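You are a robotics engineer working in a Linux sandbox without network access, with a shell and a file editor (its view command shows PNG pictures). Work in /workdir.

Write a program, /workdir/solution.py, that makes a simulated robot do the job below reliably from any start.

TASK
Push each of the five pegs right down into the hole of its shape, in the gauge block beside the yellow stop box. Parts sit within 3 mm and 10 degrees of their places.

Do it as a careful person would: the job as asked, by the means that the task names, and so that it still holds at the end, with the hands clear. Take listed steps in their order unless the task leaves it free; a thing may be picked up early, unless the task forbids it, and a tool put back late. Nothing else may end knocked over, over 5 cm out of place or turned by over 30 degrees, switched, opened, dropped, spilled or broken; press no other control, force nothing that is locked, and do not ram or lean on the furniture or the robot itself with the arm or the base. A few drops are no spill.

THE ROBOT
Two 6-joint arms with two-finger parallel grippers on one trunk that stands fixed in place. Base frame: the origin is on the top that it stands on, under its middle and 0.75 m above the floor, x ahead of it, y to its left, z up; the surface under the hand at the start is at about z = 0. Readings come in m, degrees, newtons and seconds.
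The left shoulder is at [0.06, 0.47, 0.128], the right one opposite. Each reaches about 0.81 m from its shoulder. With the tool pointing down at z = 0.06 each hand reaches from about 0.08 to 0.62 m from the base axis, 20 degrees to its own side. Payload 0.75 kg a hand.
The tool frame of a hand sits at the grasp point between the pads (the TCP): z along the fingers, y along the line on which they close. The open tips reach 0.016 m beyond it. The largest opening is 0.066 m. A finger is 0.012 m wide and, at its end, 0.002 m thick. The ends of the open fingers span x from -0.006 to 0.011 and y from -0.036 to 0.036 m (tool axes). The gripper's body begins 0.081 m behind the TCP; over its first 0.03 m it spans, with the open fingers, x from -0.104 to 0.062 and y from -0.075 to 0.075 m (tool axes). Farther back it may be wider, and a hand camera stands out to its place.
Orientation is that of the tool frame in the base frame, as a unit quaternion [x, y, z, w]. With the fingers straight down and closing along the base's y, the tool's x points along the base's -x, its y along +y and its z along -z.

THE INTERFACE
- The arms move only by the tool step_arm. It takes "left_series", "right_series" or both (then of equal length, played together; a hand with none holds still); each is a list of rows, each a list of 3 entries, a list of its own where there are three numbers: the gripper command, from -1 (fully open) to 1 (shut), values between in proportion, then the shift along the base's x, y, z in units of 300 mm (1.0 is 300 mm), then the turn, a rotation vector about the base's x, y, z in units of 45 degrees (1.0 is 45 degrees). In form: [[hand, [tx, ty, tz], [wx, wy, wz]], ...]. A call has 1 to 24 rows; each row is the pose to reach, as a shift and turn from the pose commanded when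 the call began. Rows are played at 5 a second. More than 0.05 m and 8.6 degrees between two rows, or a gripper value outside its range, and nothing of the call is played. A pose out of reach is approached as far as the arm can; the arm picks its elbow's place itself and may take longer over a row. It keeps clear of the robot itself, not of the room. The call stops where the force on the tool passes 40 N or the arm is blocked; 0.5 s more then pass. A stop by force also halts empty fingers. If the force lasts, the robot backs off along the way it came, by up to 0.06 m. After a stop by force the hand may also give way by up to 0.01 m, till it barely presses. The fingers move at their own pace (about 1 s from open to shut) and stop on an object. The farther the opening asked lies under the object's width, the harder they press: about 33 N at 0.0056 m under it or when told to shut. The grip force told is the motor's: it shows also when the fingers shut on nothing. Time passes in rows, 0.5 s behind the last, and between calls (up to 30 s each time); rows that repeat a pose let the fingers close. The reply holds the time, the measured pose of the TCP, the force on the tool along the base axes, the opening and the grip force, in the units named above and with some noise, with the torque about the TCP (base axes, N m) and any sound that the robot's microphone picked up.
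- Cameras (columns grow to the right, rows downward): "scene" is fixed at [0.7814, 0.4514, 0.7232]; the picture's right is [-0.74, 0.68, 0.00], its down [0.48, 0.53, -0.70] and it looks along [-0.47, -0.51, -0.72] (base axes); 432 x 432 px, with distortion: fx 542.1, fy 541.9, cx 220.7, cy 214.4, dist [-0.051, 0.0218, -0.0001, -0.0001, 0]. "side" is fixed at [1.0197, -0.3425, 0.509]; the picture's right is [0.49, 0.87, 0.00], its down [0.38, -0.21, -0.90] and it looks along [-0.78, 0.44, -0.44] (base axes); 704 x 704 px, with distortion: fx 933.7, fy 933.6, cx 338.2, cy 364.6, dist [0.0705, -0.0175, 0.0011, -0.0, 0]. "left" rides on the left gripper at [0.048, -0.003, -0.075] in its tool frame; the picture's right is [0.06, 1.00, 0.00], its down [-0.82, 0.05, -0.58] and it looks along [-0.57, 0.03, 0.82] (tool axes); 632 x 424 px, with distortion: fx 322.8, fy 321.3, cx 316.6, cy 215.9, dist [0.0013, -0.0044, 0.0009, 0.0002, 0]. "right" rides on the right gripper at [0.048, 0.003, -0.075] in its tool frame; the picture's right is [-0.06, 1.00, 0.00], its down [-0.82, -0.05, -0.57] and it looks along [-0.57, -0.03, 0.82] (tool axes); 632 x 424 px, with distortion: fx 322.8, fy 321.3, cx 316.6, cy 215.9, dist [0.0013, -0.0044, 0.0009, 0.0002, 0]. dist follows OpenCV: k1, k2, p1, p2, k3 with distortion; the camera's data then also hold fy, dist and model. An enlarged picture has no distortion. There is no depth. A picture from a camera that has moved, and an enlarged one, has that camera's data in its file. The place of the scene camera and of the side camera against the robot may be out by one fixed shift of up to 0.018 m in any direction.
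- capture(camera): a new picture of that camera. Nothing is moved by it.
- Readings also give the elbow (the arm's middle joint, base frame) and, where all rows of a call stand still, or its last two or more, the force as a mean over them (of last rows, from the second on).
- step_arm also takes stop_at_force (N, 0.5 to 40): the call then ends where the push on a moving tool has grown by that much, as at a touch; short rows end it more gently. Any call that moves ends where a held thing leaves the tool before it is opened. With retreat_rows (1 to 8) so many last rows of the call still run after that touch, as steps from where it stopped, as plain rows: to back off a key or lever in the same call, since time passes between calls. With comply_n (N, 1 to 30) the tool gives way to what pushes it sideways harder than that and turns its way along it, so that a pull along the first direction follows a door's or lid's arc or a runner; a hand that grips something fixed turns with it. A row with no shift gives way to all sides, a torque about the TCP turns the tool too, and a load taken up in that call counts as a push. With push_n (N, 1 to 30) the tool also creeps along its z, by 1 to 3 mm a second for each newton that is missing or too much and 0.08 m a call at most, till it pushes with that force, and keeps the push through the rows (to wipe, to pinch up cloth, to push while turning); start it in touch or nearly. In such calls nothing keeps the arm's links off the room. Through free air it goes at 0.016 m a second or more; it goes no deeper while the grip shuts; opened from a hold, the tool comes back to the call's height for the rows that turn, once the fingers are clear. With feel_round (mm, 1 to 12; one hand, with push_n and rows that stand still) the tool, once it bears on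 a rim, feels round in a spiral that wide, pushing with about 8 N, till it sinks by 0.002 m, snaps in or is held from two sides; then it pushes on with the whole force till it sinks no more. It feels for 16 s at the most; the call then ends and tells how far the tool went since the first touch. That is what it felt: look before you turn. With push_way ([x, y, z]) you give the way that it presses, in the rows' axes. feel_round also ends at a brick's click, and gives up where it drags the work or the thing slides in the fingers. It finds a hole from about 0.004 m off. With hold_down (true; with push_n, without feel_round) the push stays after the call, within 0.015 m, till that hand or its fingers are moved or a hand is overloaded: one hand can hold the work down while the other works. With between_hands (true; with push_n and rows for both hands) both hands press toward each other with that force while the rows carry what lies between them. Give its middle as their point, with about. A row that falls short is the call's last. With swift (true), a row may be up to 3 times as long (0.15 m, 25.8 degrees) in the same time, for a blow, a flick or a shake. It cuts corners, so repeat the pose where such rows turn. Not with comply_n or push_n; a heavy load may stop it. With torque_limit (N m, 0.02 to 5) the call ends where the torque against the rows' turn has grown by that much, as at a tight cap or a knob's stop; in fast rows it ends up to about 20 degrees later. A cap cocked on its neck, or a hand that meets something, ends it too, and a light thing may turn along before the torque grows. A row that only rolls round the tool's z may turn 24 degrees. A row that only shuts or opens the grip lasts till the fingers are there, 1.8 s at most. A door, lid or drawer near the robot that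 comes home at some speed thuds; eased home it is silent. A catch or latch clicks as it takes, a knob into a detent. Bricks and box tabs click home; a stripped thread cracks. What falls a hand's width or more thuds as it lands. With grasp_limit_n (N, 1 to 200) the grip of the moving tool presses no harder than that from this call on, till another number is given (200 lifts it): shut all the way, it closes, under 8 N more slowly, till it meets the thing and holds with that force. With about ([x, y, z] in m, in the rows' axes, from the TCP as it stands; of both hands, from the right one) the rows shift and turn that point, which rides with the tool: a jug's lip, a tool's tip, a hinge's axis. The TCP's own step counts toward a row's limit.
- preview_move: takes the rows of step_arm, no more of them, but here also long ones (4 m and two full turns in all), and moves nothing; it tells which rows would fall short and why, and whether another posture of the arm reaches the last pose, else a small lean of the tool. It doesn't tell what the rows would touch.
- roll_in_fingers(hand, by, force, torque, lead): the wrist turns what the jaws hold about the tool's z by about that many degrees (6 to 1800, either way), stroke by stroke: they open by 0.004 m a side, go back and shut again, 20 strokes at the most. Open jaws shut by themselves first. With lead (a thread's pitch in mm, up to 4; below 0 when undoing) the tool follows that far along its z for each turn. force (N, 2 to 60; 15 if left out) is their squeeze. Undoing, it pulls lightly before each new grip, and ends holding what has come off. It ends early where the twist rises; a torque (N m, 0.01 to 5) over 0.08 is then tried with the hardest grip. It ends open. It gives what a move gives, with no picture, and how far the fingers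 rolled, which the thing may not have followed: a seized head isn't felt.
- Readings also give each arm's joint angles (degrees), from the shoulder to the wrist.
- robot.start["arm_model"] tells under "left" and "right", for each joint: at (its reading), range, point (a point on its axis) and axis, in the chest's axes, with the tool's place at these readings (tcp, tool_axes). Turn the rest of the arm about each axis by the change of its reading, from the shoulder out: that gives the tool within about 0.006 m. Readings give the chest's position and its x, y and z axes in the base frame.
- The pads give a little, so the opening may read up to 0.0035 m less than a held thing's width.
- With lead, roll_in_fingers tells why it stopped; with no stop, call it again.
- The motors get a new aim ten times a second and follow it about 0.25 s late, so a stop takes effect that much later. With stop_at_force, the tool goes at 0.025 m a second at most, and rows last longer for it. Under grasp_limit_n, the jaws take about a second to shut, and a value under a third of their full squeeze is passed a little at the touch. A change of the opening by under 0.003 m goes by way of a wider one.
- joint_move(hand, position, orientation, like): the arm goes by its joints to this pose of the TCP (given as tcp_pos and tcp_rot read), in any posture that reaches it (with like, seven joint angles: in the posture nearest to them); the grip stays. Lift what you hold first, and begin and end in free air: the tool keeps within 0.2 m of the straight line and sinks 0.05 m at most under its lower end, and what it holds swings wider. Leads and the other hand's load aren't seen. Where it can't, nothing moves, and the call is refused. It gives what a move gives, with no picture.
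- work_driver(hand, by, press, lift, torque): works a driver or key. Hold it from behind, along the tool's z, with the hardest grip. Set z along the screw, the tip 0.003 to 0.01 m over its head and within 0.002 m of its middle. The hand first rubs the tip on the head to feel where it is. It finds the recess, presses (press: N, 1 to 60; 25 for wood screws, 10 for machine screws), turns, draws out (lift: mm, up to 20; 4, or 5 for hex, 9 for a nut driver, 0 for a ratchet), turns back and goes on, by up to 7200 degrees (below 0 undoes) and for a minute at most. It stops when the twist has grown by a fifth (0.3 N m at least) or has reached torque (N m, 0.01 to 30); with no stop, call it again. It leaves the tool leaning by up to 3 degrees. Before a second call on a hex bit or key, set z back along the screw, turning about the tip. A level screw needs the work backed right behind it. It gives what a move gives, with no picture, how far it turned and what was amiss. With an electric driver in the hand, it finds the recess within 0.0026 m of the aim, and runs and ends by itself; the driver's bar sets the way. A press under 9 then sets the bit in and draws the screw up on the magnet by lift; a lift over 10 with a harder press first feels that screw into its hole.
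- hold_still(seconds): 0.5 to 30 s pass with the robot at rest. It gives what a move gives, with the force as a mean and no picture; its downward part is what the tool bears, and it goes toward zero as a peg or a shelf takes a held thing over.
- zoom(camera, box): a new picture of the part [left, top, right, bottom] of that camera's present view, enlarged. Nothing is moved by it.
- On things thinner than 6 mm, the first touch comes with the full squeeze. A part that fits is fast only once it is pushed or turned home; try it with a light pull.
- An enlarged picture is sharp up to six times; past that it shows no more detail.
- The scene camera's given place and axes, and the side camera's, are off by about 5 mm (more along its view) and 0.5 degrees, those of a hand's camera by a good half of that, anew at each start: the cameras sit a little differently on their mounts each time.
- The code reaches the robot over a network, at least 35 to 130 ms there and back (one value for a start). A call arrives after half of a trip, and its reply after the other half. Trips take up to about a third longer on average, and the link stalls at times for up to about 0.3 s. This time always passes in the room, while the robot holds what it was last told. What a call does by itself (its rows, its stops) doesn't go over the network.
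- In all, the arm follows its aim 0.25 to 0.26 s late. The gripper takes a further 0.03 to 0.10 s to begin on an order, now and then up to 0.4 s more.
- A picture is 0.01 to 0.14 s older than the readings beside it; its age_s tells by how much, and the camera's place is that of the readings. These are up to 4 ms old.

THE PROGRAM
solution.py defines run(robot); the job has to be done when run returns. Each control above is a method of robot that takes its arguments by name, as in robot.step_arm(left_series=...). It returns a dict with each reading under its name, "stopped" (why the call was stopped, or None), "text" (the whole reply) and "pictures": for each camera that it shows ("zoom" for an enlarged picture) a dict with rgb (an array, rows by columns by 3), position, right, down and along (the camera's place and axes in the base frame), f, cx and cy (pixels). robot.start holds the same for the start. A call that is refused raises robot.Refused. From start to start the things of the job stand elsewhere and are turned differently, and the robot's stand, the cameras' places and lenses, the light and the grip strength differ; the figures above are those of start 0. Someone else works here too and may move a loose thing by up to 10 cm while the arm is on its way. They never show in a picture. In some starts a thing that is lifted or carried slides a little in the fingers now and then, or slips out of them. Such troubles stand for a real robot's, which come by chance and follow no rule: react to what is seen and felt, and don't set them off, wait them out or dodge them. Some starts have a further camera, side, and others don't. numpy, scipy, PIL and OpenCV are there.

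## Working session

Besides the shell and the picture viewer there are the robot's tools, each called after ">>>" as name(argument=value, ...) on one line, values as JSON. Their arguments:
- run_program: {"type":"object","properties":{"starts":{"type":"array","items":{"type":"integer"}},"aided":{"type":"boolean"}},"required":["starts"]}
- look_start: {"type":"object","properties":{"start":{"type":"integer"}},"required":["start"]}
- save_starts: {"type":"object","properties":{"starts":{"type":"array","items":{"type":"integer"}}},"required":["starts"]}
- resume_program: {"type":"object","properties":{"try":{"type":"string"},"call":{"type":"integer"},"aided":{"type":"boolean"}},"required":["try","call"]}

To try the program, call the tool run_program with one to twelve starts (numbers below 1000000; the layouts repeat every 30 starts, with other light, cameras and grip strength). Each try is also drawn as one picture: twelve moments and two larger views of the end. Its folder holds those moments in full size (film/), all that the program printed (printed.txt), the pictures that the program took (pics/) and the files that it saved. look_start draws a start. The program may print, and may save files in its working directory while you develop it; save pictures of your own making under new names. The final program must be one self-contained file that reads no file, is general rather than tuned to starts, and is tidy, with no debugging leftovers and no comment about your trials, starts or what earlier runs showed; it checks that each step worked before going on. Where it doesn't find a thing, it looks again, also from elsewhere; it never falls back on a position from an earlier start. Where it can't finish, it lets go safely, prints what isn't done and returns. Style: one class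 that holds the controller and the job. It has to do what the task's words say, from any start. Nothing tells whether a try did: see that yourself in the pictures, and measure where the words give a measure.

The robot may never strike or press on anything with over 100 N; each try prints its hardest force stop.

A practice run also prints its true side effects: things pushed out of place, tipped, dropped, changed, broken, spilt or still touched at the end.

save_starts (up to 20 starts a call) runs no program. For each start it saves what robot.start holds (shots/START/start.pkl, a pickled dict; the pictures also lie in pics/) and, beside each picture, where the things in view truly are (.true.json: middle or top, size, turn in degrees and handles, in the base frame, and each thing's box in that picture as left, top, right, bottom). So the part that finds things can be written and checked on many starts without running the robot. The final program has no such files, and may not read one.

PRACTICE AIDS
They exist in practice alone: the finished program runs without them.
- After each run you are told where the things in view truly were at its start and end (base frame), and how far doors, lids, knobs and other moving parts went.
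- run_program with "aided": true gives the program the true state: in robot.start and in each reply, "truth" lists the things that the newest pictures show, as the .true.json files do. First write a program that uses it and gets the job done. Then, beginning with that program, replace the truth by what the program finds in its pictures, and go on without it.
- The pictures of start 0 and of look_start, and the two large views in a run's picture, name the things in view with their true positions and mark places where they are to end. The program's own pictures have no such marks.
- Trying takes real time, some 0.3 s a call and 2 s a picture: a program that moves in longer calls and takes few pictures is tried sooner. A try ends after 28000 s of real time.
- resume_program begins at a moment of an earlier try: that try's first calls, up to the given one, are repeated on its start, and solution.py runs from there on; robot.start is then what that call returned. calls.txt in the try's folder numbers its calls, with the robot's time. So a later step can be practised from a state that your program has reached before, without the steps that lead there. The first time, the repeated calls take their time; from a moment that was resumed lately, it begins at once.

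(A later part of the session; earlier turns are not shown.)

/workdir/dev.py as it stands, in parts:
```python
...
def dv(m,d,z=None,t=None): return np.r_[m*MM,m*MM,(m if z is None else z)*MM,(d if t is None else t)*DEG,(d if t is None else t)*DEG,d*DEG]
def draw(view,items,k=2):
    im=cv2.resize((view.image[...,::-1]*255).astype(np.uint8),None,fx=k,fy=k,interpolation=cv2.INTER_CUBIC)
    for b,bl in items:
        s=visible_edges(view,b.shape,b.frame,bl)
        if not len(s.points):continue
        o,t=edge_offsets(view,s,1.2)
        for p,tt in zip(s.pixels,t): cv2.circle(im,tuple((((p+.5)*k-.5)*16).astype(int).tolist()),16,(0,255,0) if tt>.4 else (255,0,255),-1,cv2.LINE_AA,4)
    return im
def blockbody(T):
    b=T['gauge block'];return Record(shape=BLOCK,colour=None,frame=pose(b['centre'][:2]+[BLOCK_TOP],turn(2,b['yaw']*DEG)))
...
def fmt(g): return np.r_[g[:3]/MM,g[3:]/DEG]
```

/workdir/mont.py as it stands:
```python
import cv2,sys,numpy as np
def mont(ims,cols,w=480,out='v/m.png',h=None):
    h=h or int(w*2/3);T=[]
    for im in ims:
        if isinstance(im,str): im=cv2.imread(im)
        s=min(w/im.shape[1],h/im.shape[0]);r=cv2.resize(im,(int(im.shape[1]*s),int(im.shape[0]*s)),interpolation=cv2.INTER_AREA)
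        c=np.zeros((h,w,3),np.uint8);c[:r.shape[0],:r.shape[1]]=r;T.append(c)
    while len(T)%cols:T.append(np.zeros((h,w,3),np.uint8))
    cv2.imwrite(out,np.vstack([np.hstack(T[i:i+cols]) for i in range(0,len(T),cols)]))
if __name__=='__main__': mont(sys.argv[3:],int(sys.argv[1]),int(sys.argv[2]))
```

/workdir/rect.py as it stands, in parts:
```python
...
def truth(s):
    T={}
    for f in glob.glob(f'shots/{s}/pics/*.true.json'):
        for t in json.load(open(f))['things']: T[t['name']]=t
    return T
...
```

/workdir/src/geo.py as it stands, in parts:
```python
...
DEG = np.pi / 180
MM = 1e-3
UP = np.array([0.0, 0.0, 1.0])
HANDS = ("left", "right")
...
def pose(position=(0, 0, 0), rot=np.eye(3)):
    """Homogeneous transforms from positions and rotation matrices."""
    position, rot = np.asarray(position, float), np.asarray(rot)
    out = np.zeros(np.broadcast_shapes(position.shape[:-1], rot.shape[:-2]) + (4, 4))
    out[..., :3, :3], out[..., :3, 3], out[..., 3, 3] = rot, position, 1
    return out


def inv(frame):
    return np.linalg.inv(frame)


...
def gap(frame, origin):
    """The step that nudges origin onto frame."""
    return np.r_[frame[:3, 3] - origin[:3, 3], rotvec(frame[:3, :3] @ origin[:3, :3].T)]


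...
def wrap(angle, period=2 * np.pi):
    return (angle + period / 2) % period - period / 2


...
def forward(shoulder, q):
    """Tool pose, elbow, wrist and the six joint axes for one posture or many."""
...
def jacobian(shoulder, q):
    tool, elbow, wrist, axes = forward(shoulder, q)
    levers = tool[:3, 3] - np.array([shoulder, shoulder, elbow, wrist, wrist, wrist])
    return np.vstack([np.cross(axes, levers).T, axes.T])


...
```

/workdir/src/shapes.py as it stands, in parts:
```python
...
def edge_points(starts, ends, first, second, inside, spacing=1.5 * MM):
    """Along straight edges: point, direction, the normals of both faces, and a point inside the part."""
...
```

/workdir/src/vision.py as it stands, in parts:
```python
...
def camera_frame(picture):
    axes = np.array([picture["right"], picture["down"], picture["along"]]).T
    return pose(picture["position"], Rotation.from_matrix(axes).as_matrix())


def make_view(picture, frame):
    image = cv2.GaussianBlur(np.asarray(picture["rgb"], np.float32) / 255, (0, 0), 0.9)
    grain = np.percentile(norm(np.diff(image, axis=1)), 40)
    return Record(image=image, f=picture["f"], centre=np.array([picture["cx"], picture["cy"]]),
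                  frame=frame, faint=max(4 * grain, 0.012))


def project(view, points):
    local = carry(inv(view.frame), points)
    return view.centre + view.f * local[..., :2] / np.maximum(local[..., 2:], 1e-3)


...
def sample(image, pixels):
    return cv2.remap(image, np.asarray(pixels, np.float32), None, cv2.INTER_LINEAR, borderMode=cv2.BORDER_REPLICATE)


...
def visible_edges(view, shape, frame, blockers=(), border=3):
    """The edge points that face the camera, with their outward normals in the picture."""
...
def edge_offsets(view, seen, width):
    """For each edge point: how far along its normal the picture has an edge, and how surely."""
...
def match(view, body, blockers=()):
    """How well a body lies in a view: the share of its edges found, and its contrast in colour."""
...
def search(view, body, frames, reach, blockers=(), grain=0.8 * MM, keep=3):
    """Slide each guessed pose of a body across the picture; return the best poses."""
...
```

View /workdir/v/m.png

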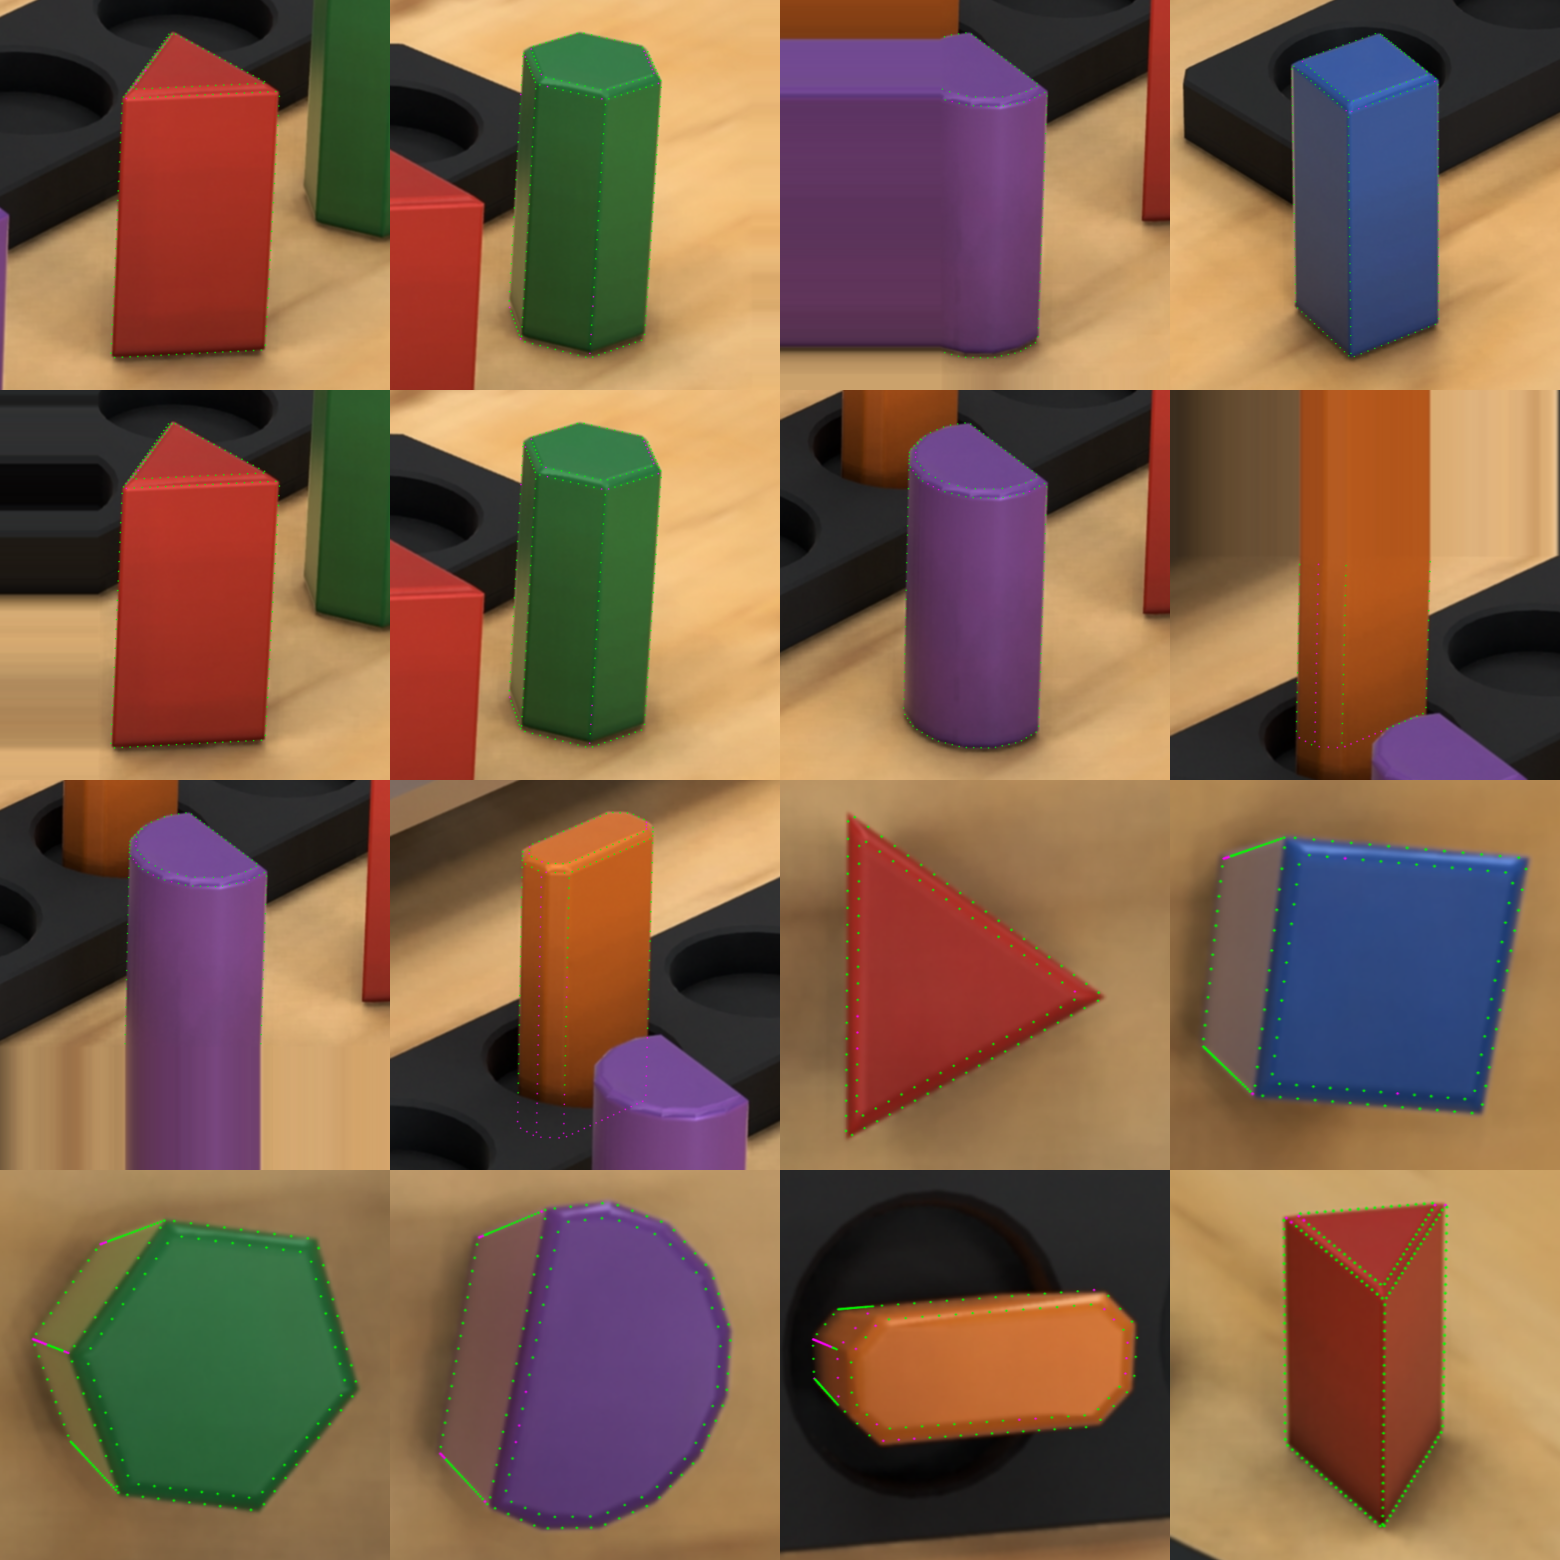

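```bash
cd /workdir && ls runs/004_start3/pics | grep png | tr '\n' ' '; cat runs/004_start3/calls.txt | cut -c1-150 | head -40; cat > t7.py <<'E'
from dev import *
acc={h:[] for h in HANDS}
for s in range(30):
    st=pickle.load(open(f'shots/{s}/start.pkl','rb'))
    for h in HANDS:
        p=st['pictures'][h];X=pose(st[h+'_tcp_pos'],Rotation.from_quat(st[h+'_tcp_rot']).as_matrix())
        c=inv(X)@camera_frame(p)
        if s<4:print(s,h,(c[:3,3]/MM).round(1),c[:3,2].round(3),p['rgb'].shape,round(p['f'],1),round(p['cx']),round(p['cy']),st[h+'_width'])
        acc[h].append(p['rgb'][...,::-1])
mont([cv2.resize(((a[120:330,140:500]/255.)**.6*255).astype(np.uint8),None,fx=2,fy=2) for a in acc['left'][:3]+acc['right'][:3]],2,720,h=420)
E
python3 t7.py
```

```text
000_left.png 000_right.png 000_scene.png 000_side.png 002_zoom.png 004_zoom.png 007_zoom.png 010_left.png 1 2.3 s step_arm
2 2.4 s zoom
3 4.8 s step_arm
4 4.8 s zoom
5 8.0 s step_arm
6 8.0 s zoom
7 9.9 s step_arm
8 10.9 s step_arm
9 10.9 s capture
0 left [ 48.1  -3.  -75.7] [-0.57  0.03  0.82] (424, 632, 3) 322.8 317 216 0.0659
0 right [ 47.1   3.3 -75.6] [-0.57 -0.04  0.82] (424, 632, 3) 322.8 317 216 0.066
1 left [ 47.   -3.  -76.2] [-0.57  0.03  0.82] (424, 632, 3) 322.8 317 216 0.0659
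1 right [ 48.1   3.4 -75.4] [-0.57 -0.04  0.82] (424, 632, 3) 322.8 317 216 0.066
2 left [ 47.8  -3.4 -76. ] [-0.57  0.03  0.82] (424, 632, 3) 322.8 317 216 0.066
2 right [ 47.4   3.4 -75.9] [-0.57 -0.03  0.82] (424, 632, 3) 322.8 317 216 0.0662
3 left [ 48.3  -2.8 -75.6] [-0.57  0.03  0.82] (424, 632, 3) 322.8 317 216 0.0661
3 right [ 47.2   3.5 -75.6] [-0.57 -0.04  0.82] (424, 632, 3) 322.8 317 216 0.0661
```

View /workdir/v/m.png

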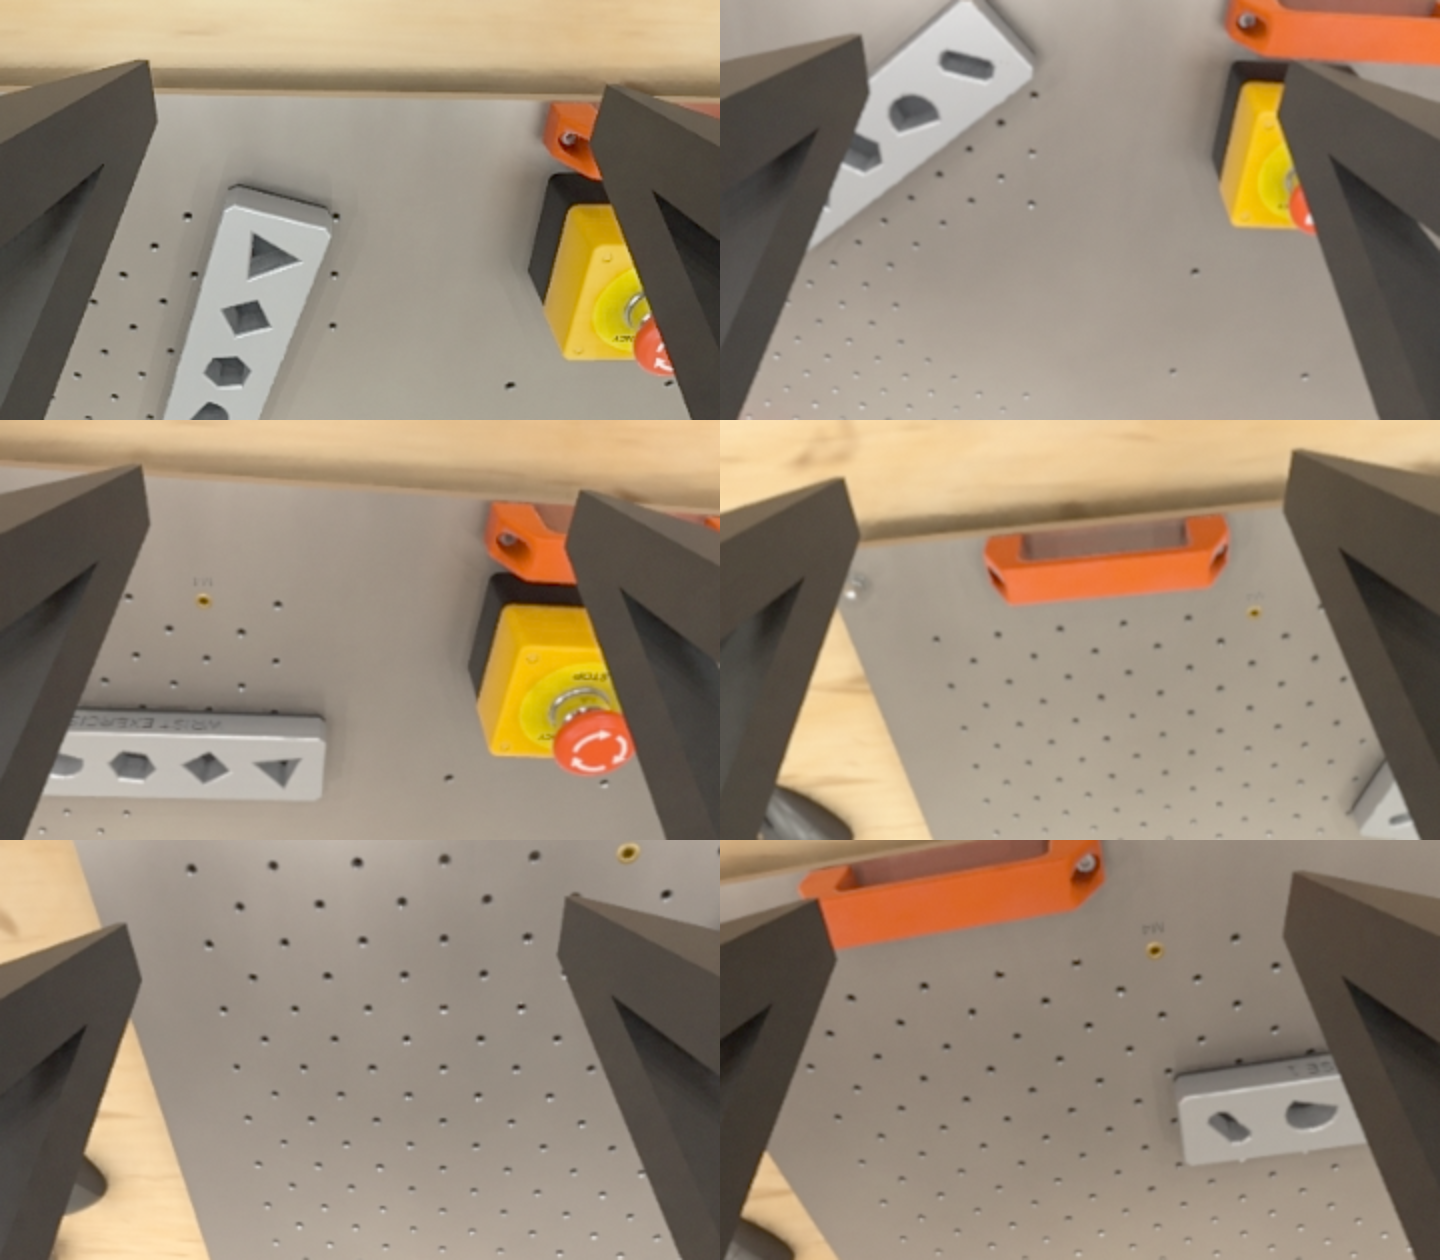

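```bash
cd /workdir && cat > t8.py <<'E'
from dev import *
V=[]
for s in range(30):
    st=pickle.load(open(f'shots/{s}/start.pkl','rb'))
    for h in HANDS:
        p=st['pictures'][h];X=pose(st[h+'_tcp_pos'],Rotation.from_quat(st[h+'_tcp_rot']).as_matrix())
        p=dict(p);K=np.array([[p['f'],0,p['cx']],[0,p['fy'],p['cy']],[0,0,1]]);K2=K.copy();K2[1,1]=p['f']
        p['rgb']=cv2.undistort(p['rgb'],K,np.array(p['dist']),None,K2)
        v=make_view(p,inv(X)@camera_frame(p));v.c0=v.frame;V.append(v)
v=V[0]
def hit(v,px,y):
    r=v.frame[:3,:3]@np.r_[(np.array(px)-v.centre)/v.f,1];return (v.frame[:3,3]+r*(y-v.frame[1,3])/r[1])/MM
for px,y in (((214,150),-1),((218.5,181),-1),((162.5,330),-1),((140,192),-1),((444,163),1),((437.5,190),1),((492.5,330),1),((500,200),1)): print(hit(v,px,y*.033))
def shape(P,w=66):
    rows=[]
    for sg in(-1,1):
        f=lambda x,y,z:np.array([x,sg*(w/2+y),z])*MM
        A,B,C=f(P['x1'],0,P['z']),f(P['x0'],0,P['z']),f(P['xb0'],0,-30)
        Ao,D=f(P['x1'],2,P['z']),f(P['xb1'],P['t'],-20)
        for a,b,ins in ((A,B,f(0,0,0)),(B,C,f(0,0,-15)),(Ao,D,f(0,0,-15))):
            rows.append(edge_points(a[None],b[None],-UP,UP,ins,1.5*MM))
    return Record(edges=np.vstack(rows))
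P=dict(x1=6,x0=-6,z=16,xb0=-20,xb1=15,t=9)
def reg(v,s):
    B=Record(shape=s,frame=np.eye(4),colour=None);v.frame=v.c0;best=None
    for F in search(v,B,[np.eye(4)],.01,keep=2):
        v.frame=inv(F)@v.c0;fit([(v,B,[])],[(v,dv(4,.4))]);m=match(v,B)
        if best is None or m.score>best[0].score:best=m,v.frame
    v.m,v.frame=best
def score(P):
    s=shape(P);t=0
    for v in V:
        seen=visible_edges(v,s,np.eye(4));o,tr=edge_offsets(v,seen,W);t+=np.average(tr,weights=seen.weights)
    return t/len(V)
for it,W in enumerate((5,3,2,1.5,1.3,1.3)):
    s=shape(P)
    for v in V: reg(v,s)
    G=np.array([fmt(gap(v.frame,v.c0)) for v in V]);m=np.median(G,0);print('mean',m,'sd',G.std(0),np.percentile([v.m.edges for v in V],[0,10,50]))
    for k in P:
        h=W*.15*(2 if k in('xb0','xb1','t') else 1);xs=np.arange(-3,4)*h;ys=[score({**P,k:P[k]+x}) for x in xs];P[k]+=xs[np.argmax(ys)]
    for k in('x1','x0','xb0','xb1'):P[k]-=m[0]
    P['z']-=m[2]
    print({k:round(float(x),2) for k,x in P.items()})
s=shape(P)
for v in V: reg(v,s)
o=np.argsort([v.m.edges for v in V])
mont([draw(V[i],[(Record(shape=s,frame=np.eye(4)),[])])[200:700,200:1100] for i in list(o[:3])+[o[30]]],2,720,h=400)
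E
python3 t8.py
```

```text
[  4.44 -33.    19.66]
[ -7.01 -33.    20.17]
[-15.01 -33.   -32.39]
[ 16.23 -33.   -25.78]
[12.34 33.    2.61]
[ 4.74 33.    1.38]
[ -2.    33.   -38.58]
[ 18.06  33.   -24.78]
mean [-4.06  0.41  2.87 -0.04  0.2   0.02] sd [1.75 2.78 2.89 0.16 0.1  0.33] [0.35 0.44 0.52]
{'x1': 9.31, 'x0': 0.31, 'z': 14.63, 'xb0': -11.44, 'xb1': 19.06, 't': 9.0}
mean [ 0.12  0.2   0.91 -0.01 -0.14  0.07] sd [2.07 1.77 2.7  0.08 0.07 0.15] [0.57 0.63 0.68]
{'x1': 9.18, 'x0': 0.63, 'z': 14.17, 'xb0': -8.87, 'xb1': 18.93, 't': 8.1}
mean [ 0.06  0.08 -0.54 -0.06  0.02  0.05] sd [2.06 1.63 2.9  0.13 0.07 0.13] [0.81 0.85 0.87]
{'x1': 9.43, 'x0': -0.02, 'z': 14.7, 'xb0': -8.32, 'xb1': 18.88, 't': 7.5}
mean [-0.06  0.07 -0.18 -0.06  0.11  0.04] sd [2.06 1.55 2.86 0.18 0.11 0.13] [0.61 0.93 0.95]
{'x1': 9.49, 'x0': -0.19, 'z': 14.88, 'xb0': -8.26, 'xb1': 18.94, 't': 7.5}
mean [-0.05  0.07 -0.01 -0.06  0.11  0.04] sd [2.01 1.55 2.9  0.19 0.11 0.13] [0.91 0.93 0.96]
{'x1': 9.54, 'x0': -0.33, 'z': 14.89, 'xb0': -8.21, 'xb1': 18.99, 't': 7.5}
mean [-0.02  0.06  0.13 -0.06  0.09  0.04] sd [2.01 1.55 2.91 0.19 0.11 0.13] [0.91 0.94 0.96]
{'x1': 9.56, 'x0': -0.31, 'z': 14.76, 'xb0': -8.19, 'xb1': 19.01, 't': 7.5}
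```

View /workdir/v/m.png

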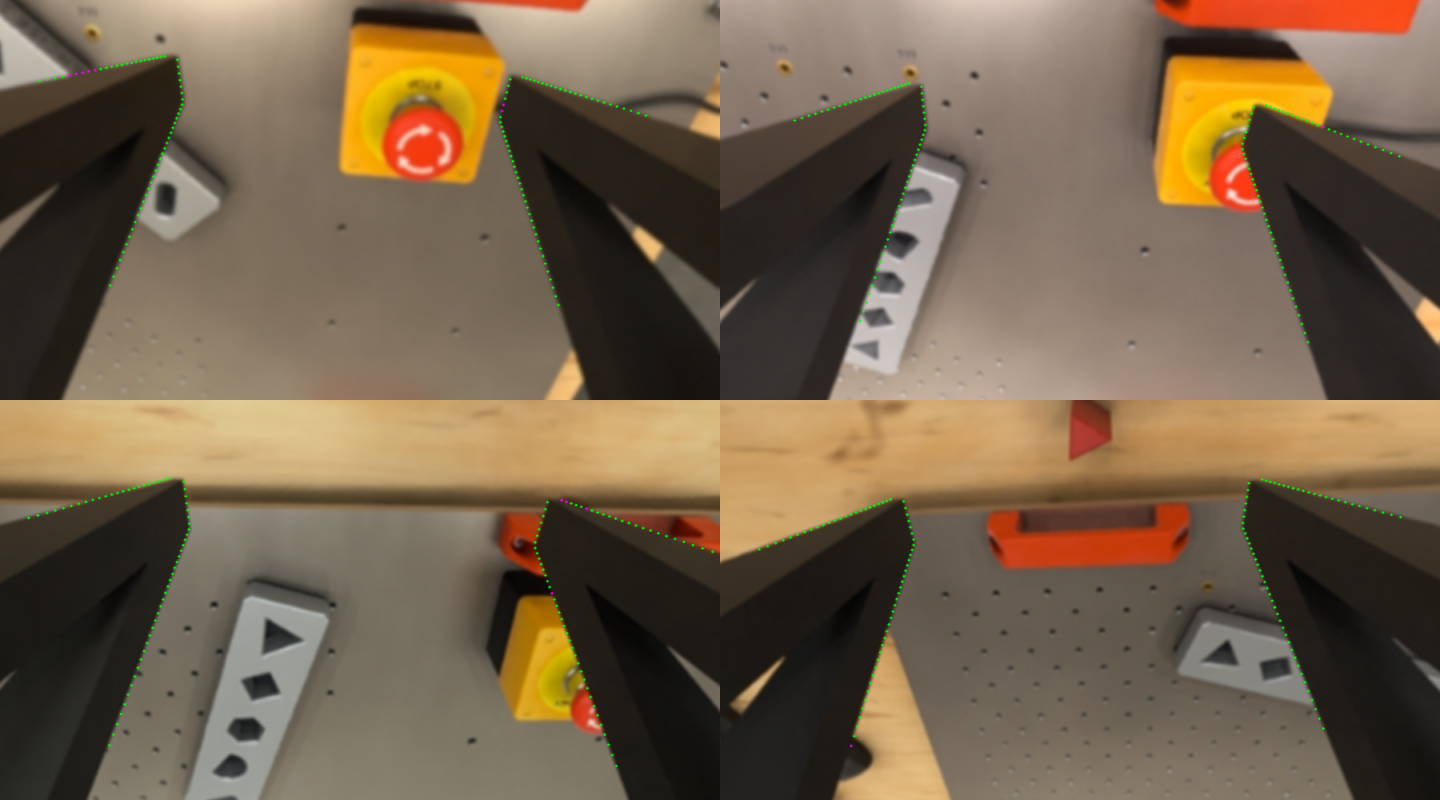

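```bash
cd /workdir && python3 - <<'E'
import pickle,numpy as np
np.set_printoptions(precision=2,suppress=True,linewidth=200)
D=pickle.load(open('runs/007_start9/log.pkl','rb'))
M=[d for d in D['log'] if d['kind']=='move']
r=np.degrees
for d in M[:4]+M[6:16:2]+M[27:31]+M[43:]:
    print(d['tag'][:5],d['r']['clock'],'q',r(d['q']).round(),'dq',r(d['q']-d['q0']).round(1),'e',r(d['q']-d['aim']).round(2),d['r']['left_force'])
print(M[0]['r']['text'])
E
```

```text
view 8.4 q [-38.  37.  73.   4.  37.  -6.] dq [-46.2  50.1 -26.9   3.8 -57.8 -14. ] e [ 0.01  0.49  0.81 -0.04  0.29  0.08] [-9.4, 7.7, -0.4]
stay 9.2 q [-38.  37.  73.   4.  37.  -6.] dq [-0.   0.  -0.1  0.  -0.   0. ] e [ 0.01  0.51  0.75 -0.03  0.28  0.08] [-8.9, 7.1, -0.2]
stay 10.1 q [-38.  37.  73.   4.  37.  -6.] dq [-0.  0. -0. -0.  0. -0.] e [-0.    0.53  0.7  -0.04  0.29  0.08] [-8.5, 7.2, -0.7]
stay 10.9 q [-38.  37.  72.   4.  37.  -6.] dq [ 0. -0. -0.  0.  0.  0.] e [ 0.01  0.52  0.67 -0.04  0.31  0.12] [-7.7, 7.0, 0.1]
ramp 13.9 q [-38.  38.  73.   4.  38.  -6.] dq [0.3 0.4 0.1 0.2 0.1 0.2] e [-0.16  0.35 -0.19 -0.04 -0.03 -0.32] [1.4, -1.5, 3.6]
ramp 16.0 q [-38.  39.  73.   5.  38.  -6.] dq [0.2 0.4 0.2 0.2 0.2 0. ] e [-0.11  0.27 -0.02 -0.01 -0.13 -0.47] [3.1, -2.2, 3.4]
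ramp 18.1 q [-38.  39.  73.   4.  38.  -5.] dq [-0.1  0.  -0.  -0.2 -0.5 -0.1] e [ 0.2   1.08  0.67 -0.24  0.12  0.48] [-0.5, -0.1, 0.1]
ramp 20.1 q [-38.  39.  73.   4.  38.  -6.] dq [-0.2  0.  -0.2 -0.4 -0.  -0.2] e [ 0.24  1.89  0.8  -0.47  0.46  0.57] [-2.6, 2.3, -4.3]
ramp 22.1 q [-38.  39.  72.   3.  37.  -6.] dq [-0.2 -0.  -0.4 -0.5  0.  -0.2] e [ 0.22  2.63  0.58 -0.32  0.59  0.61] [-0.1, 0.5, -5.9]
swing 34.9 q [-36.  38.  74.   6.  40.  -3.] dq [ 2.3 -0.1  1.6  2.3  2.5  2.5] e [-0.13  2.67 -0.37 -0.44  0.08  0.08] [12.0, -8.1, -2.3]
 stay 35.8 q [-36.  37.  75.   7.  40.  -3.] dq [ 0.  -0.1  0.2  0.  -0.   0. ] e [-0.1   2.56 -0.2  -0.39  0.07  0.12] [10.1, -8.2, -1.7]
swing 37.2 q [-41.  35.  70.   1.  35.  -9.] dq [-5.7 -2.8 -5.1 -5.4 -5.5 -5.8] e [0.18 2.72 0.72 0.18 0.59 0.31] [-1.5, -0.6, -4.9]
 stay 38.1 q [-41.  35.  69.   1.  35.  -9.] dq [-0.1 -0.  -0.1 -0.   0.  -0.2] e [0.08 2.69 0.6  0.17 0.61 0.1 ] [0.6, 0.2, -6.2]
far 57.9 q [-71.  47.  50.  -8.  44.  12.] dq [-24.7  15.5 -14.5  -3.8  14.9  26.7] e [ 0.11  0.44  0.51  0.2   0.37 -0.23] [-6.8, 17.8, -4.0]
swing 59.1 q [-69.  49.  51.  -6.  47.  15.] dq [1.9 2.2 1.  1.9 2.1 2.3] e [ 0.02  0.63 -0.52  0.07  0.48  0.03] [-0.2, 0.6, 2.4]
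swing 60.6 q [-73.  48.  48. -10.  43.  11.] dq [-3.8 -1.7 -2.8 -4.3 -4.  -3.4] e [ 0.21  2.91  0.64 -0.24  0.52  0.61] [-0.7, 1.7, -5.7]
far 63.2 q [-73.  26.  80.  17.  65. -58.] dq [  0.4 -21.7  31.2  27.6  22.1 -69.1] e [-0.18  2.11  0.08 -0.11 -0.34  0.26] [3.6, -12.1, 0.2]
swing 64.3 q [-71.  26.  81.  19.  67. -56.] dq [2.  0.2 1.8 1.8 2.2 1.5] e [-0.19  0.28 -0.12 -0.28 -0.1  -0.24] [-0.1, -2.5, 3.1]
swing 65.5 q [-74.  24.  78.  15.  63. -60.] dq [-3.7 -2.  -2.9 -3.7 -4.  -3.4] e [ 0.15  2.3   1.02  0.02 -0.06  0.4 ] [0.6, 0.2, -5.3]
far 68.8 q [-34.  50.  48.   5.  39.  -7.] dq [ 39.8  25.6 -30.1 -10.4 -24.4  52.6] e [-0.1   0.49  1.03  0.01  0.3  -0.19] [-13.6, 10.1, -1.7]
swing 70.0 q [-32.  52.  49.   7.  40.  -5.] dq [2.1 1.9 1.  1.9 1.7 1.8] e [-0.04  0.42  0.   -0.09 -0.03 -0.41] [2.7, -2.2, 2.4]
swing 71.5 q [-36.  51.  46.   3.  37.  -9.] dq [-3.9 -1.3 -3.5 -3.5 -3.4 -3.8] e [ 0.07  3.11  0.49  0.38  0.57 -0.2 ] [-0.5, 2.4, -6.9]
far 74.0 q [-42.  45.  49.  -5.  80.  28.] dq [-5.3 -5.3  2.9 -8.1 42.8 37.7] e [ 0.17  2.66  0.01  0.08 -0.19 -0.25] [9.0, -7.0, -0.3]
swing 75.3 q [-40.  45.  50.  -3.  82.  30.] dq [ 1.6 -0.   1.6  2.   2.3  1.9] e [-0.25  0.63 -0.4   0.09  0.13 -0.34] [2.8, -3.1, 2.6]
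swing 76.7 q [-44.  44.  47.  -7.  79.  27.] dq [-3.5 -1.5 -3.6 -4.  -3.4 -3.4] e [0.24 3.1  0.04 0.06 0.71 0.28] [1.5, -0.2, -4.5]
clock: 8.4
left_tcp_pos: [0.5159, 0.1181, 0.1066]
left_tcp_rot: [0.283, 0.915, -0.084, 0.275]
left_force: [-9.4, 7.7, -0.4]
left_torque: [0.09, 0.21, 0.08]
left_width: 0.0659
left_grasp_force: 0.2
left_joint angles: [38.5, 25.5, 0.0, 83.9, -3.9, 37.3, 6.4]
left_elbow: [0.2041, 0.356, 0.372]
right_tcp_pos: [0.2819, -0.5003, 0.2453]
right_tcp_rot: [0.0, 1.0, 0.002, -0.011]
right_force: [4.3, 0.1, 2.0]
right_torque: [-0.08, -0.05, -0.01]
right_width: 0.0661
right_grasp_force: 0.1
right_joint angles: [-7.8, -24.6, 0.0, 110.9, 0.0, 95.0, -7.8]
right_elbow: [-0.0099, -0.4571, 0.4245]
left joints allow a turn about the tool's z of: [180.0, -170.0]
chest position: [0.0001, -0.0, 0.1279]
chest axes: [[1.0, 0.0, 0.0], [0.0, 1.0, 0.0], [0.0, 0.0, 1.0]]
```

```bash
cd /workdir && python3 - <<'E'
from dev import *
D=pickle.load(open('runs/007_start9/log.pkl','rb'))
M=[d for d in D['log'] if d['kind']=='move']
r=np.degrees;sh=np.array([.06,.47,.128])
for d in M[27:35:2]+M[4:27]:
    print(d['tag'][:5],'dq',r(d['q']-d['q0']).round(1),'e',r(d['q']-d['aim']).round(2),'cart',fmt(gap(forward(sh,d['q'])[0],forward(sh,d['aim'])[0])).round(1))
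E
```

```text
swing dq [ 2.3 -0.1  1.6  2.3  2.5  2.5] e [-0.13  2.67 -0.37 -0.44  0.08  0.08] cart [ -1.3  -1.8 -23.8   1.1   2.2  -0. ]
swing dq [-5.7 -2.8 -5.1 -5.4 -5.5 -5.8] e [0.18 2.72 0.72 0.18 0.59 0.31] cart [  0.    3.1 -35.2   3.    2.8  -0.1]
swing dq [5.8 0.5 5.3 5.6 5.2 5.8] e [-0.11  0.2  -0.14 -0.23 -0.19 -0.09] cart [-0.  -2.  -0.8 -0.3  0.1  0. ]
swing dq [-5.9 -0.4 -5.6 -5.5 -5.2 -6.1] e [ 0.01  2.75  0.41  0.35  0.67 -0.21] cart [ -0.2   1.3 -33.4   2.7   2.7   0.1]
ramp dq [-0.   0.3 -0.   0.3  0.2 -0.1] e [-0.2   0.44  0.33  0.08  0.3  -0.18] cart [-3.1  0.1 -7.3  0.6  0.8 -0.1]
ramp dq [ 0.2  0.3 -0.   0.1 -0.   0.1] e [-0.21  0.35 -0.   -0.07  0.05 -0.32] cart [-1.6 -1.6 -3.6  0.1  0.4  0.1]
ramp dq [0.3 0.4 0.1 0.2 0.1 0.2] e [-0.16  0.35 -0.19 -0.04 -0.03 -0.32] cart [-0.4 -1.8 -2.2 -0.1  0.2  0.1]
ramp dq [0.2 0.3 0.5 0.2 0.1 0.2] e [-0.12  0.29  0.04 -0.02 -0.11 -0.3 ] cart [-0.8 -1.  -2.9 -0.   0.3  0.1]
ramp dq [0.2 0.4 0.2 0.2 0.2 0. ] e [-0.11  0.27 -0.02 -0.01 -0.13 -0.47] cart [-0.4 -1.1 -2.3 -0.1  0.2  0.3]
ramp dq [-0.  -0.   0.1 -0.4  0.3  0.7] e [ 0.09  0.66  0.38 -0.25  0.39  0.4 ] cart [-2.5  2.5 -9.8  0.9  1.2 -0.1]
ramp dq [-0.1  0.  -0.  -0.2 -0.5 -0.1] e [ 0.2   1.08  0.67 -0.24  0.12  0.48] cart [ -2.5   3.9 -15.6   1.2   1.5  -0.1]
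ramp dq [-0.2  0.  -0.3 -0.3 -0.1 -0.1] e [ 0.23  1.49  0.72 -0.3   0.27  0.54] cart [ -3.    4.6 -20.3   1.5   2.   -0.1]
ramp dq [-0.2  0.  -0.2 -0.4 -0.  -0.2] e [ 0.24  1.89  0.8  -0.47  0.46  0.57] cart [ -3.9   5.  -25.3   1.9   2.6  -0.1]
ramp dq [-0.2 -0.  -0.4  0.2 -0.3 -0.2] e [ 0.19  2.26  0.66 -0.06  0.38  0.57] cart [ -2.9   4.6 -28.    2.3   2.4  -0.2]
ramp dq [-0.2 -0.  -0.4 -0.5  0.  -0.2] e [ 0.22  2.63  0.58 -0.32  0.59  0.61] cart [ -3.1   4.6 -31.8   2.4   3.   -0.1]
ramp dq [-0.2 -0.3 -0.1 -0.2 -0.5 -0.4] e [ 0.22  2.7   0.76 -0.32  0.34  0.41] cart [ -3.    4.4 -33.4   2.3   3.   -0. ]
ramp dq [-0.2 -0.4 -0.5 -0.  -0.  -0.3] e [ 0.18  2.72  0.56 -0.13  0.52  0.29] cart [ -2.3   4.  -32.7   2.4   2.9   0. ]
ramp dq [-0.2 -0.5 -0.2 -0.3 -0.3 -0.1] e [ 0.18  2.62  0.71 -0.25  0.4   0.37] cart [ -2.4   3.8 -32.6   2.4   2.9  -0. ]
ramp dq [-0.2 -0.2 -0.5  0.  -0.  -0.3] e [ 0.18  2.82  0.49 -0.04  0.56  0.29] cart [ -1.4   3.5 -33.6   2.6   2.9  -0. ]
ramp dq [-0.1 -0.2 -0.   0.1 -0.3 -0.2] e [-0.09  2.24  0.19 -0.11  0.08 -0.08] cart [ -1.4  -0.4 -24.4   1.5   2.    0. ]
ramp dq [ 0.3 -0.1  0.3  0.1  0.   0.3] e [-0.04  1.76  0.15 -0.26 -0.1  -0.01] cart [ -0.9  -0.5 -18.9   0.9   1.6   0. ]
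ramp dq [0.1 0.  0.2 0.4 0.2 0. ] e [-0.1   1.39  0.02 -0.02 -0.1  -0.19] cart [ -0.6  -0.9 -14.1   0.7   1.1   0. ]
ramp dq [ 0.2 -0.   0.1  0.1  0.3  0.2] e [-0.11  0.97 -0.15 -0.13  0.   -0.21] cart [-0.5 -1.4 -8.9  0.3  0.8  0.1]
ramp dq [0.1 0.  0.3 0.6 0.1 0.1] e [-0.21  0.58 -0.18  0.25 -0.12 -0.32] cart [-0.2 -1.9 -4.3  0.2  0.2 -0. ]
ramp dq [ 0.4  0.2  0.2 -0.3  0.5  0.6] e [-0.04  0.42 -0.24 -0.23  0.22  0.11] cart [-0.3 -0.9 -3.1  0.1  0.4 -0. ]
ramp dq [0.1 0.2 0.6 0.2 0.1 0.1] e [-0.12  0.24  0.07 -0.25  0.1  -0.01] cart [-1.6 -0.9 -3.1  0.1  0.5 -0. ]
ramp dq [0.3 0.4 0.3 0.1 0.1 0.2] e [-0.03  0.23  0.11 -0.32 -0.02  0.02] cart [-1.1 -0.4 -3.  -0.   0.4  0.1]
```

```bash
cd /workdir && cat > t9.py <<'E'
from dev import *
D=pickle.load(open('runs/007_start9/log.pkl','rb'));sh=np.array([.06,.47,.128])
E=[];Tq=[]
for d in D['log']:
    if d['kind']=='move':
        E.append(d['q']-d['aim']);Tq.append(jacobian(sh,d['q']).T@np.r_[d['r']['left_force'],d['r']['left_torque']])
E=np.array(E);Tq=np.array(Tq)
for j in range(6): c=np.polyfit(E[:,j],Tq[:,j],1);print('kp',j,c.round(2),'corr %.2f'%np.corrcoef(E[:,j],Tq[:,j])[0,1],'e sd %.2f'%(E[:,j].std()/DEG),'tq sd %.2f'%Tq[:,j].std())
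from rect import proj
R=[]
for s in range(30):
    st=pickle.load(open(f'shots/{s}/start.pkl','rb'))
    for c in('scene','side','right'):
        p=st['pictures'][c];hsv=cv2.cvtColor(p['rgb'].astype(np.float32)/255,cv2.COLOR_RGB2HSV);hsv[...,0]=wrap(hsv[...,0]-100,360)+100
        T={t['name']:t for t in json.load(open(f'shots/{s}/pics/000_{c}.true.json'))['things']}
        m=(hsv[...,0]>22)&(hsv[...,0]<62)&(hsv[...,1]>.2)&(hsv[...,2]>.45)
        wood=np.median(hsv[m],0)
        m=(hsv[...,0]>5)&(hsv[...,0]<22)&(hsv[...,1]>.8);R.append(('wood',*wood,wood[0],wood[1]))
        if m.sum()>200:R.append(('handle',*np.median(hsv[m],0),wood[0],wood[1]))
        for n in KINDS:
            t=T.get(n+' peg')
            if t and 'box' in t and c=='side':
                l,u,r,b=t['box'];x,y=int((l+r)/2),int(u*.6+b*.4)
                if 3<x<700 and 3<y<700: R.append((n,*np.median(hsv[y-3:y+4,x-2:x+3].reshape(-1,3),0),wood[0],wood[1]))
for n in ['wood','handle']+list(KINDS):
    A=np.array([r[1:] for r in R if r[0]==n]);P=[0,10,50,90,100]
    print(n,len(A),'h',np.percentile(A[:,0],P).round(),'s',np.percentile(A[:,1],P).round(2),'v',np.percentile(A[:,2],P).round(2),'dh',np.percentile(A[:,0]-A[:,3],P).round())
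E
python3 t9.py
```

```text
kp 0 [117.17  -0.09] corr 0.81 e sd 0.30 tq sd 0.77
kp 1 [121.51  -2.76] corr 0.82 e sd 1.13 tq sd 2.92
kp 2 [316.83  -1.41] corr 0.90 e sd 0.52 tq sd 3.18
kp 3 [32.15  0.03] corr 0.76 e sd 0.31 tq sd 0.23
kp 4 [187.53  -0.65] corr 0.78 e sd 0.37 tq sd 1.57
kp 5 [11.34 -0.02] corr 0.78 e sd 0.43 tq sd 0.11
wood 90 h [26. 30. 33. 36. 52.] s [0.25 0.32 0.46 0.51 0.56] v [0.56 0.68 0.8  0.93 1.  ] dh [0. 0. 0. 0. 0.]
handle 90 h [11. 13. 14. 15. 16.] s [0.83 0.86 0.89 0.92 0.94] v [0.37 0.5  0.78 0.92 1.  ] dh [-36. -22. -19. -16. -13.]
triangular 30 h [ 5.  6.  8. 10. 13.] s [0.73 0.81 0.84 0.87 0.92] v [0.39 0.4  0.53 0.7  0.86] dh [-32. -30. -25. -22. -18.]
square 30 h [218. 222. 223. 227. 233.] s [0.25 0.34 0.45 0.55 0.66] v [0.21 0.23 0.32 0.41 0.57] dh [178. 188. 191. 194. 202.]
hexagonal 30 h [ 10. 100. 106. 114. 120.] s [0.53 0.55 0.59 0.62 0.65] v [0.22 0.26 0.31 0.39 0.42] dh [-22.  67.  72.  82.  88.]
half-round 30 h [-74. -62. -42. -35. 222.] s [0.43 0.45 0.48 0.51 0.55] v [0.18 0.25 0.31 0.41 0.6 ] dh [-109.  -96.  -77.  -68.  190.]
flat 30 h [20. 21. 22. 23. 24.] s [0.75 0.86 0.89 0.92 0.94] v [0.38 0.43 0.53 0.63 0.68] dh [-17. -15. -11. -10.  -7.]
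```

```bash
cd /workdir && cat > t10.py <<'E'
from dev import *
ims=[]
for s in (5,7,12,20,28,0):
    T=truth(s);L={d['tag']:d for d in pickle.load(open(f'runs/006_start{s}/log.pkl','rb'))['log'] if d['kind']=='pic' and d['c']=='scene'}
    p=L['block']['pic'];v=make_view(p,camera_frame(p));B=blockbody(T);B0=B.frame
    B.frame=search(v,B,[B0],.03)[0];fit([(v,B,[])],[(B,dv(12,.7))]);C=B0@inv(B.frame)@v.frame
    print(s,fmt(gap(C,v.frame)).round(1),'%.2f'%match(v,B).edges,T['yellow stop box']['centre'],T['yellow stop box']['yaw'],T['peg rack']['centre'])
    v=make_view(L['full']['pic'],C)
    y,x=np.meshgrid(np.arange(.55,-.35,-.001),np.arange(.6,.1,-.001))
    im=(sample(v.image,project(v,np.stack([x,y,x*0+.06],-1)))[...,::-1]*255).astype(np.uint8).copy()
    for a in np.arange(.1,.6,.1):cv2.line(im,(0,int((.6-a)*1e3)),(900,int((.6-a)*1e3)),(255,255,0),1)
    for a in np.arange(-.3,.55,.1):cv2.line(im,(int((.55-a)*1e3),0),(int((.55-a)*1e3),500),(255,255,0),1)
    ims.append(im)
mont(ims[:4],2,780,h=434)
E
python3 t10.py
```

```text
5 [ 3.8  5.2  2.2  0.2  0.3 -0.2] 0.84 [0.397, 0.33, 0.073] -93.0 [0.244, -0.068, 0.007]
7 [ 5.2 -8.2 -0.7  0.   0.1  0. ] 0.88 [0.446, 0.334, 0.073] -88.0 [0.28, -0.05, 0.007]
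12 [-12.7  -8.1  -0.1  -0.2   0.1   0.8] 0.88 [0.487, 0.345, 0.073] -96.0 [0.292, -0.042, 0.007]
20 [-17.6  -1.5   5.5  -0.3  -0.4   1.1] 0.90 [0.454, 0.332, 0.073] -91.0 [0.27, -0.056, 0.007]
28 [ 2.7 11.2 -4.3 -0.1 -0.2 -0.4] 0.86 [0.443, 0.346, 0.073] -89.0 [0.288, -0.054, 0.007]
0 [-9.8  8.  -1.4 -0.2  0.   0.4] 0.87 [0.463, 0.353, 0.073] -88.0 [0.284, -0.061, 0.007]
```

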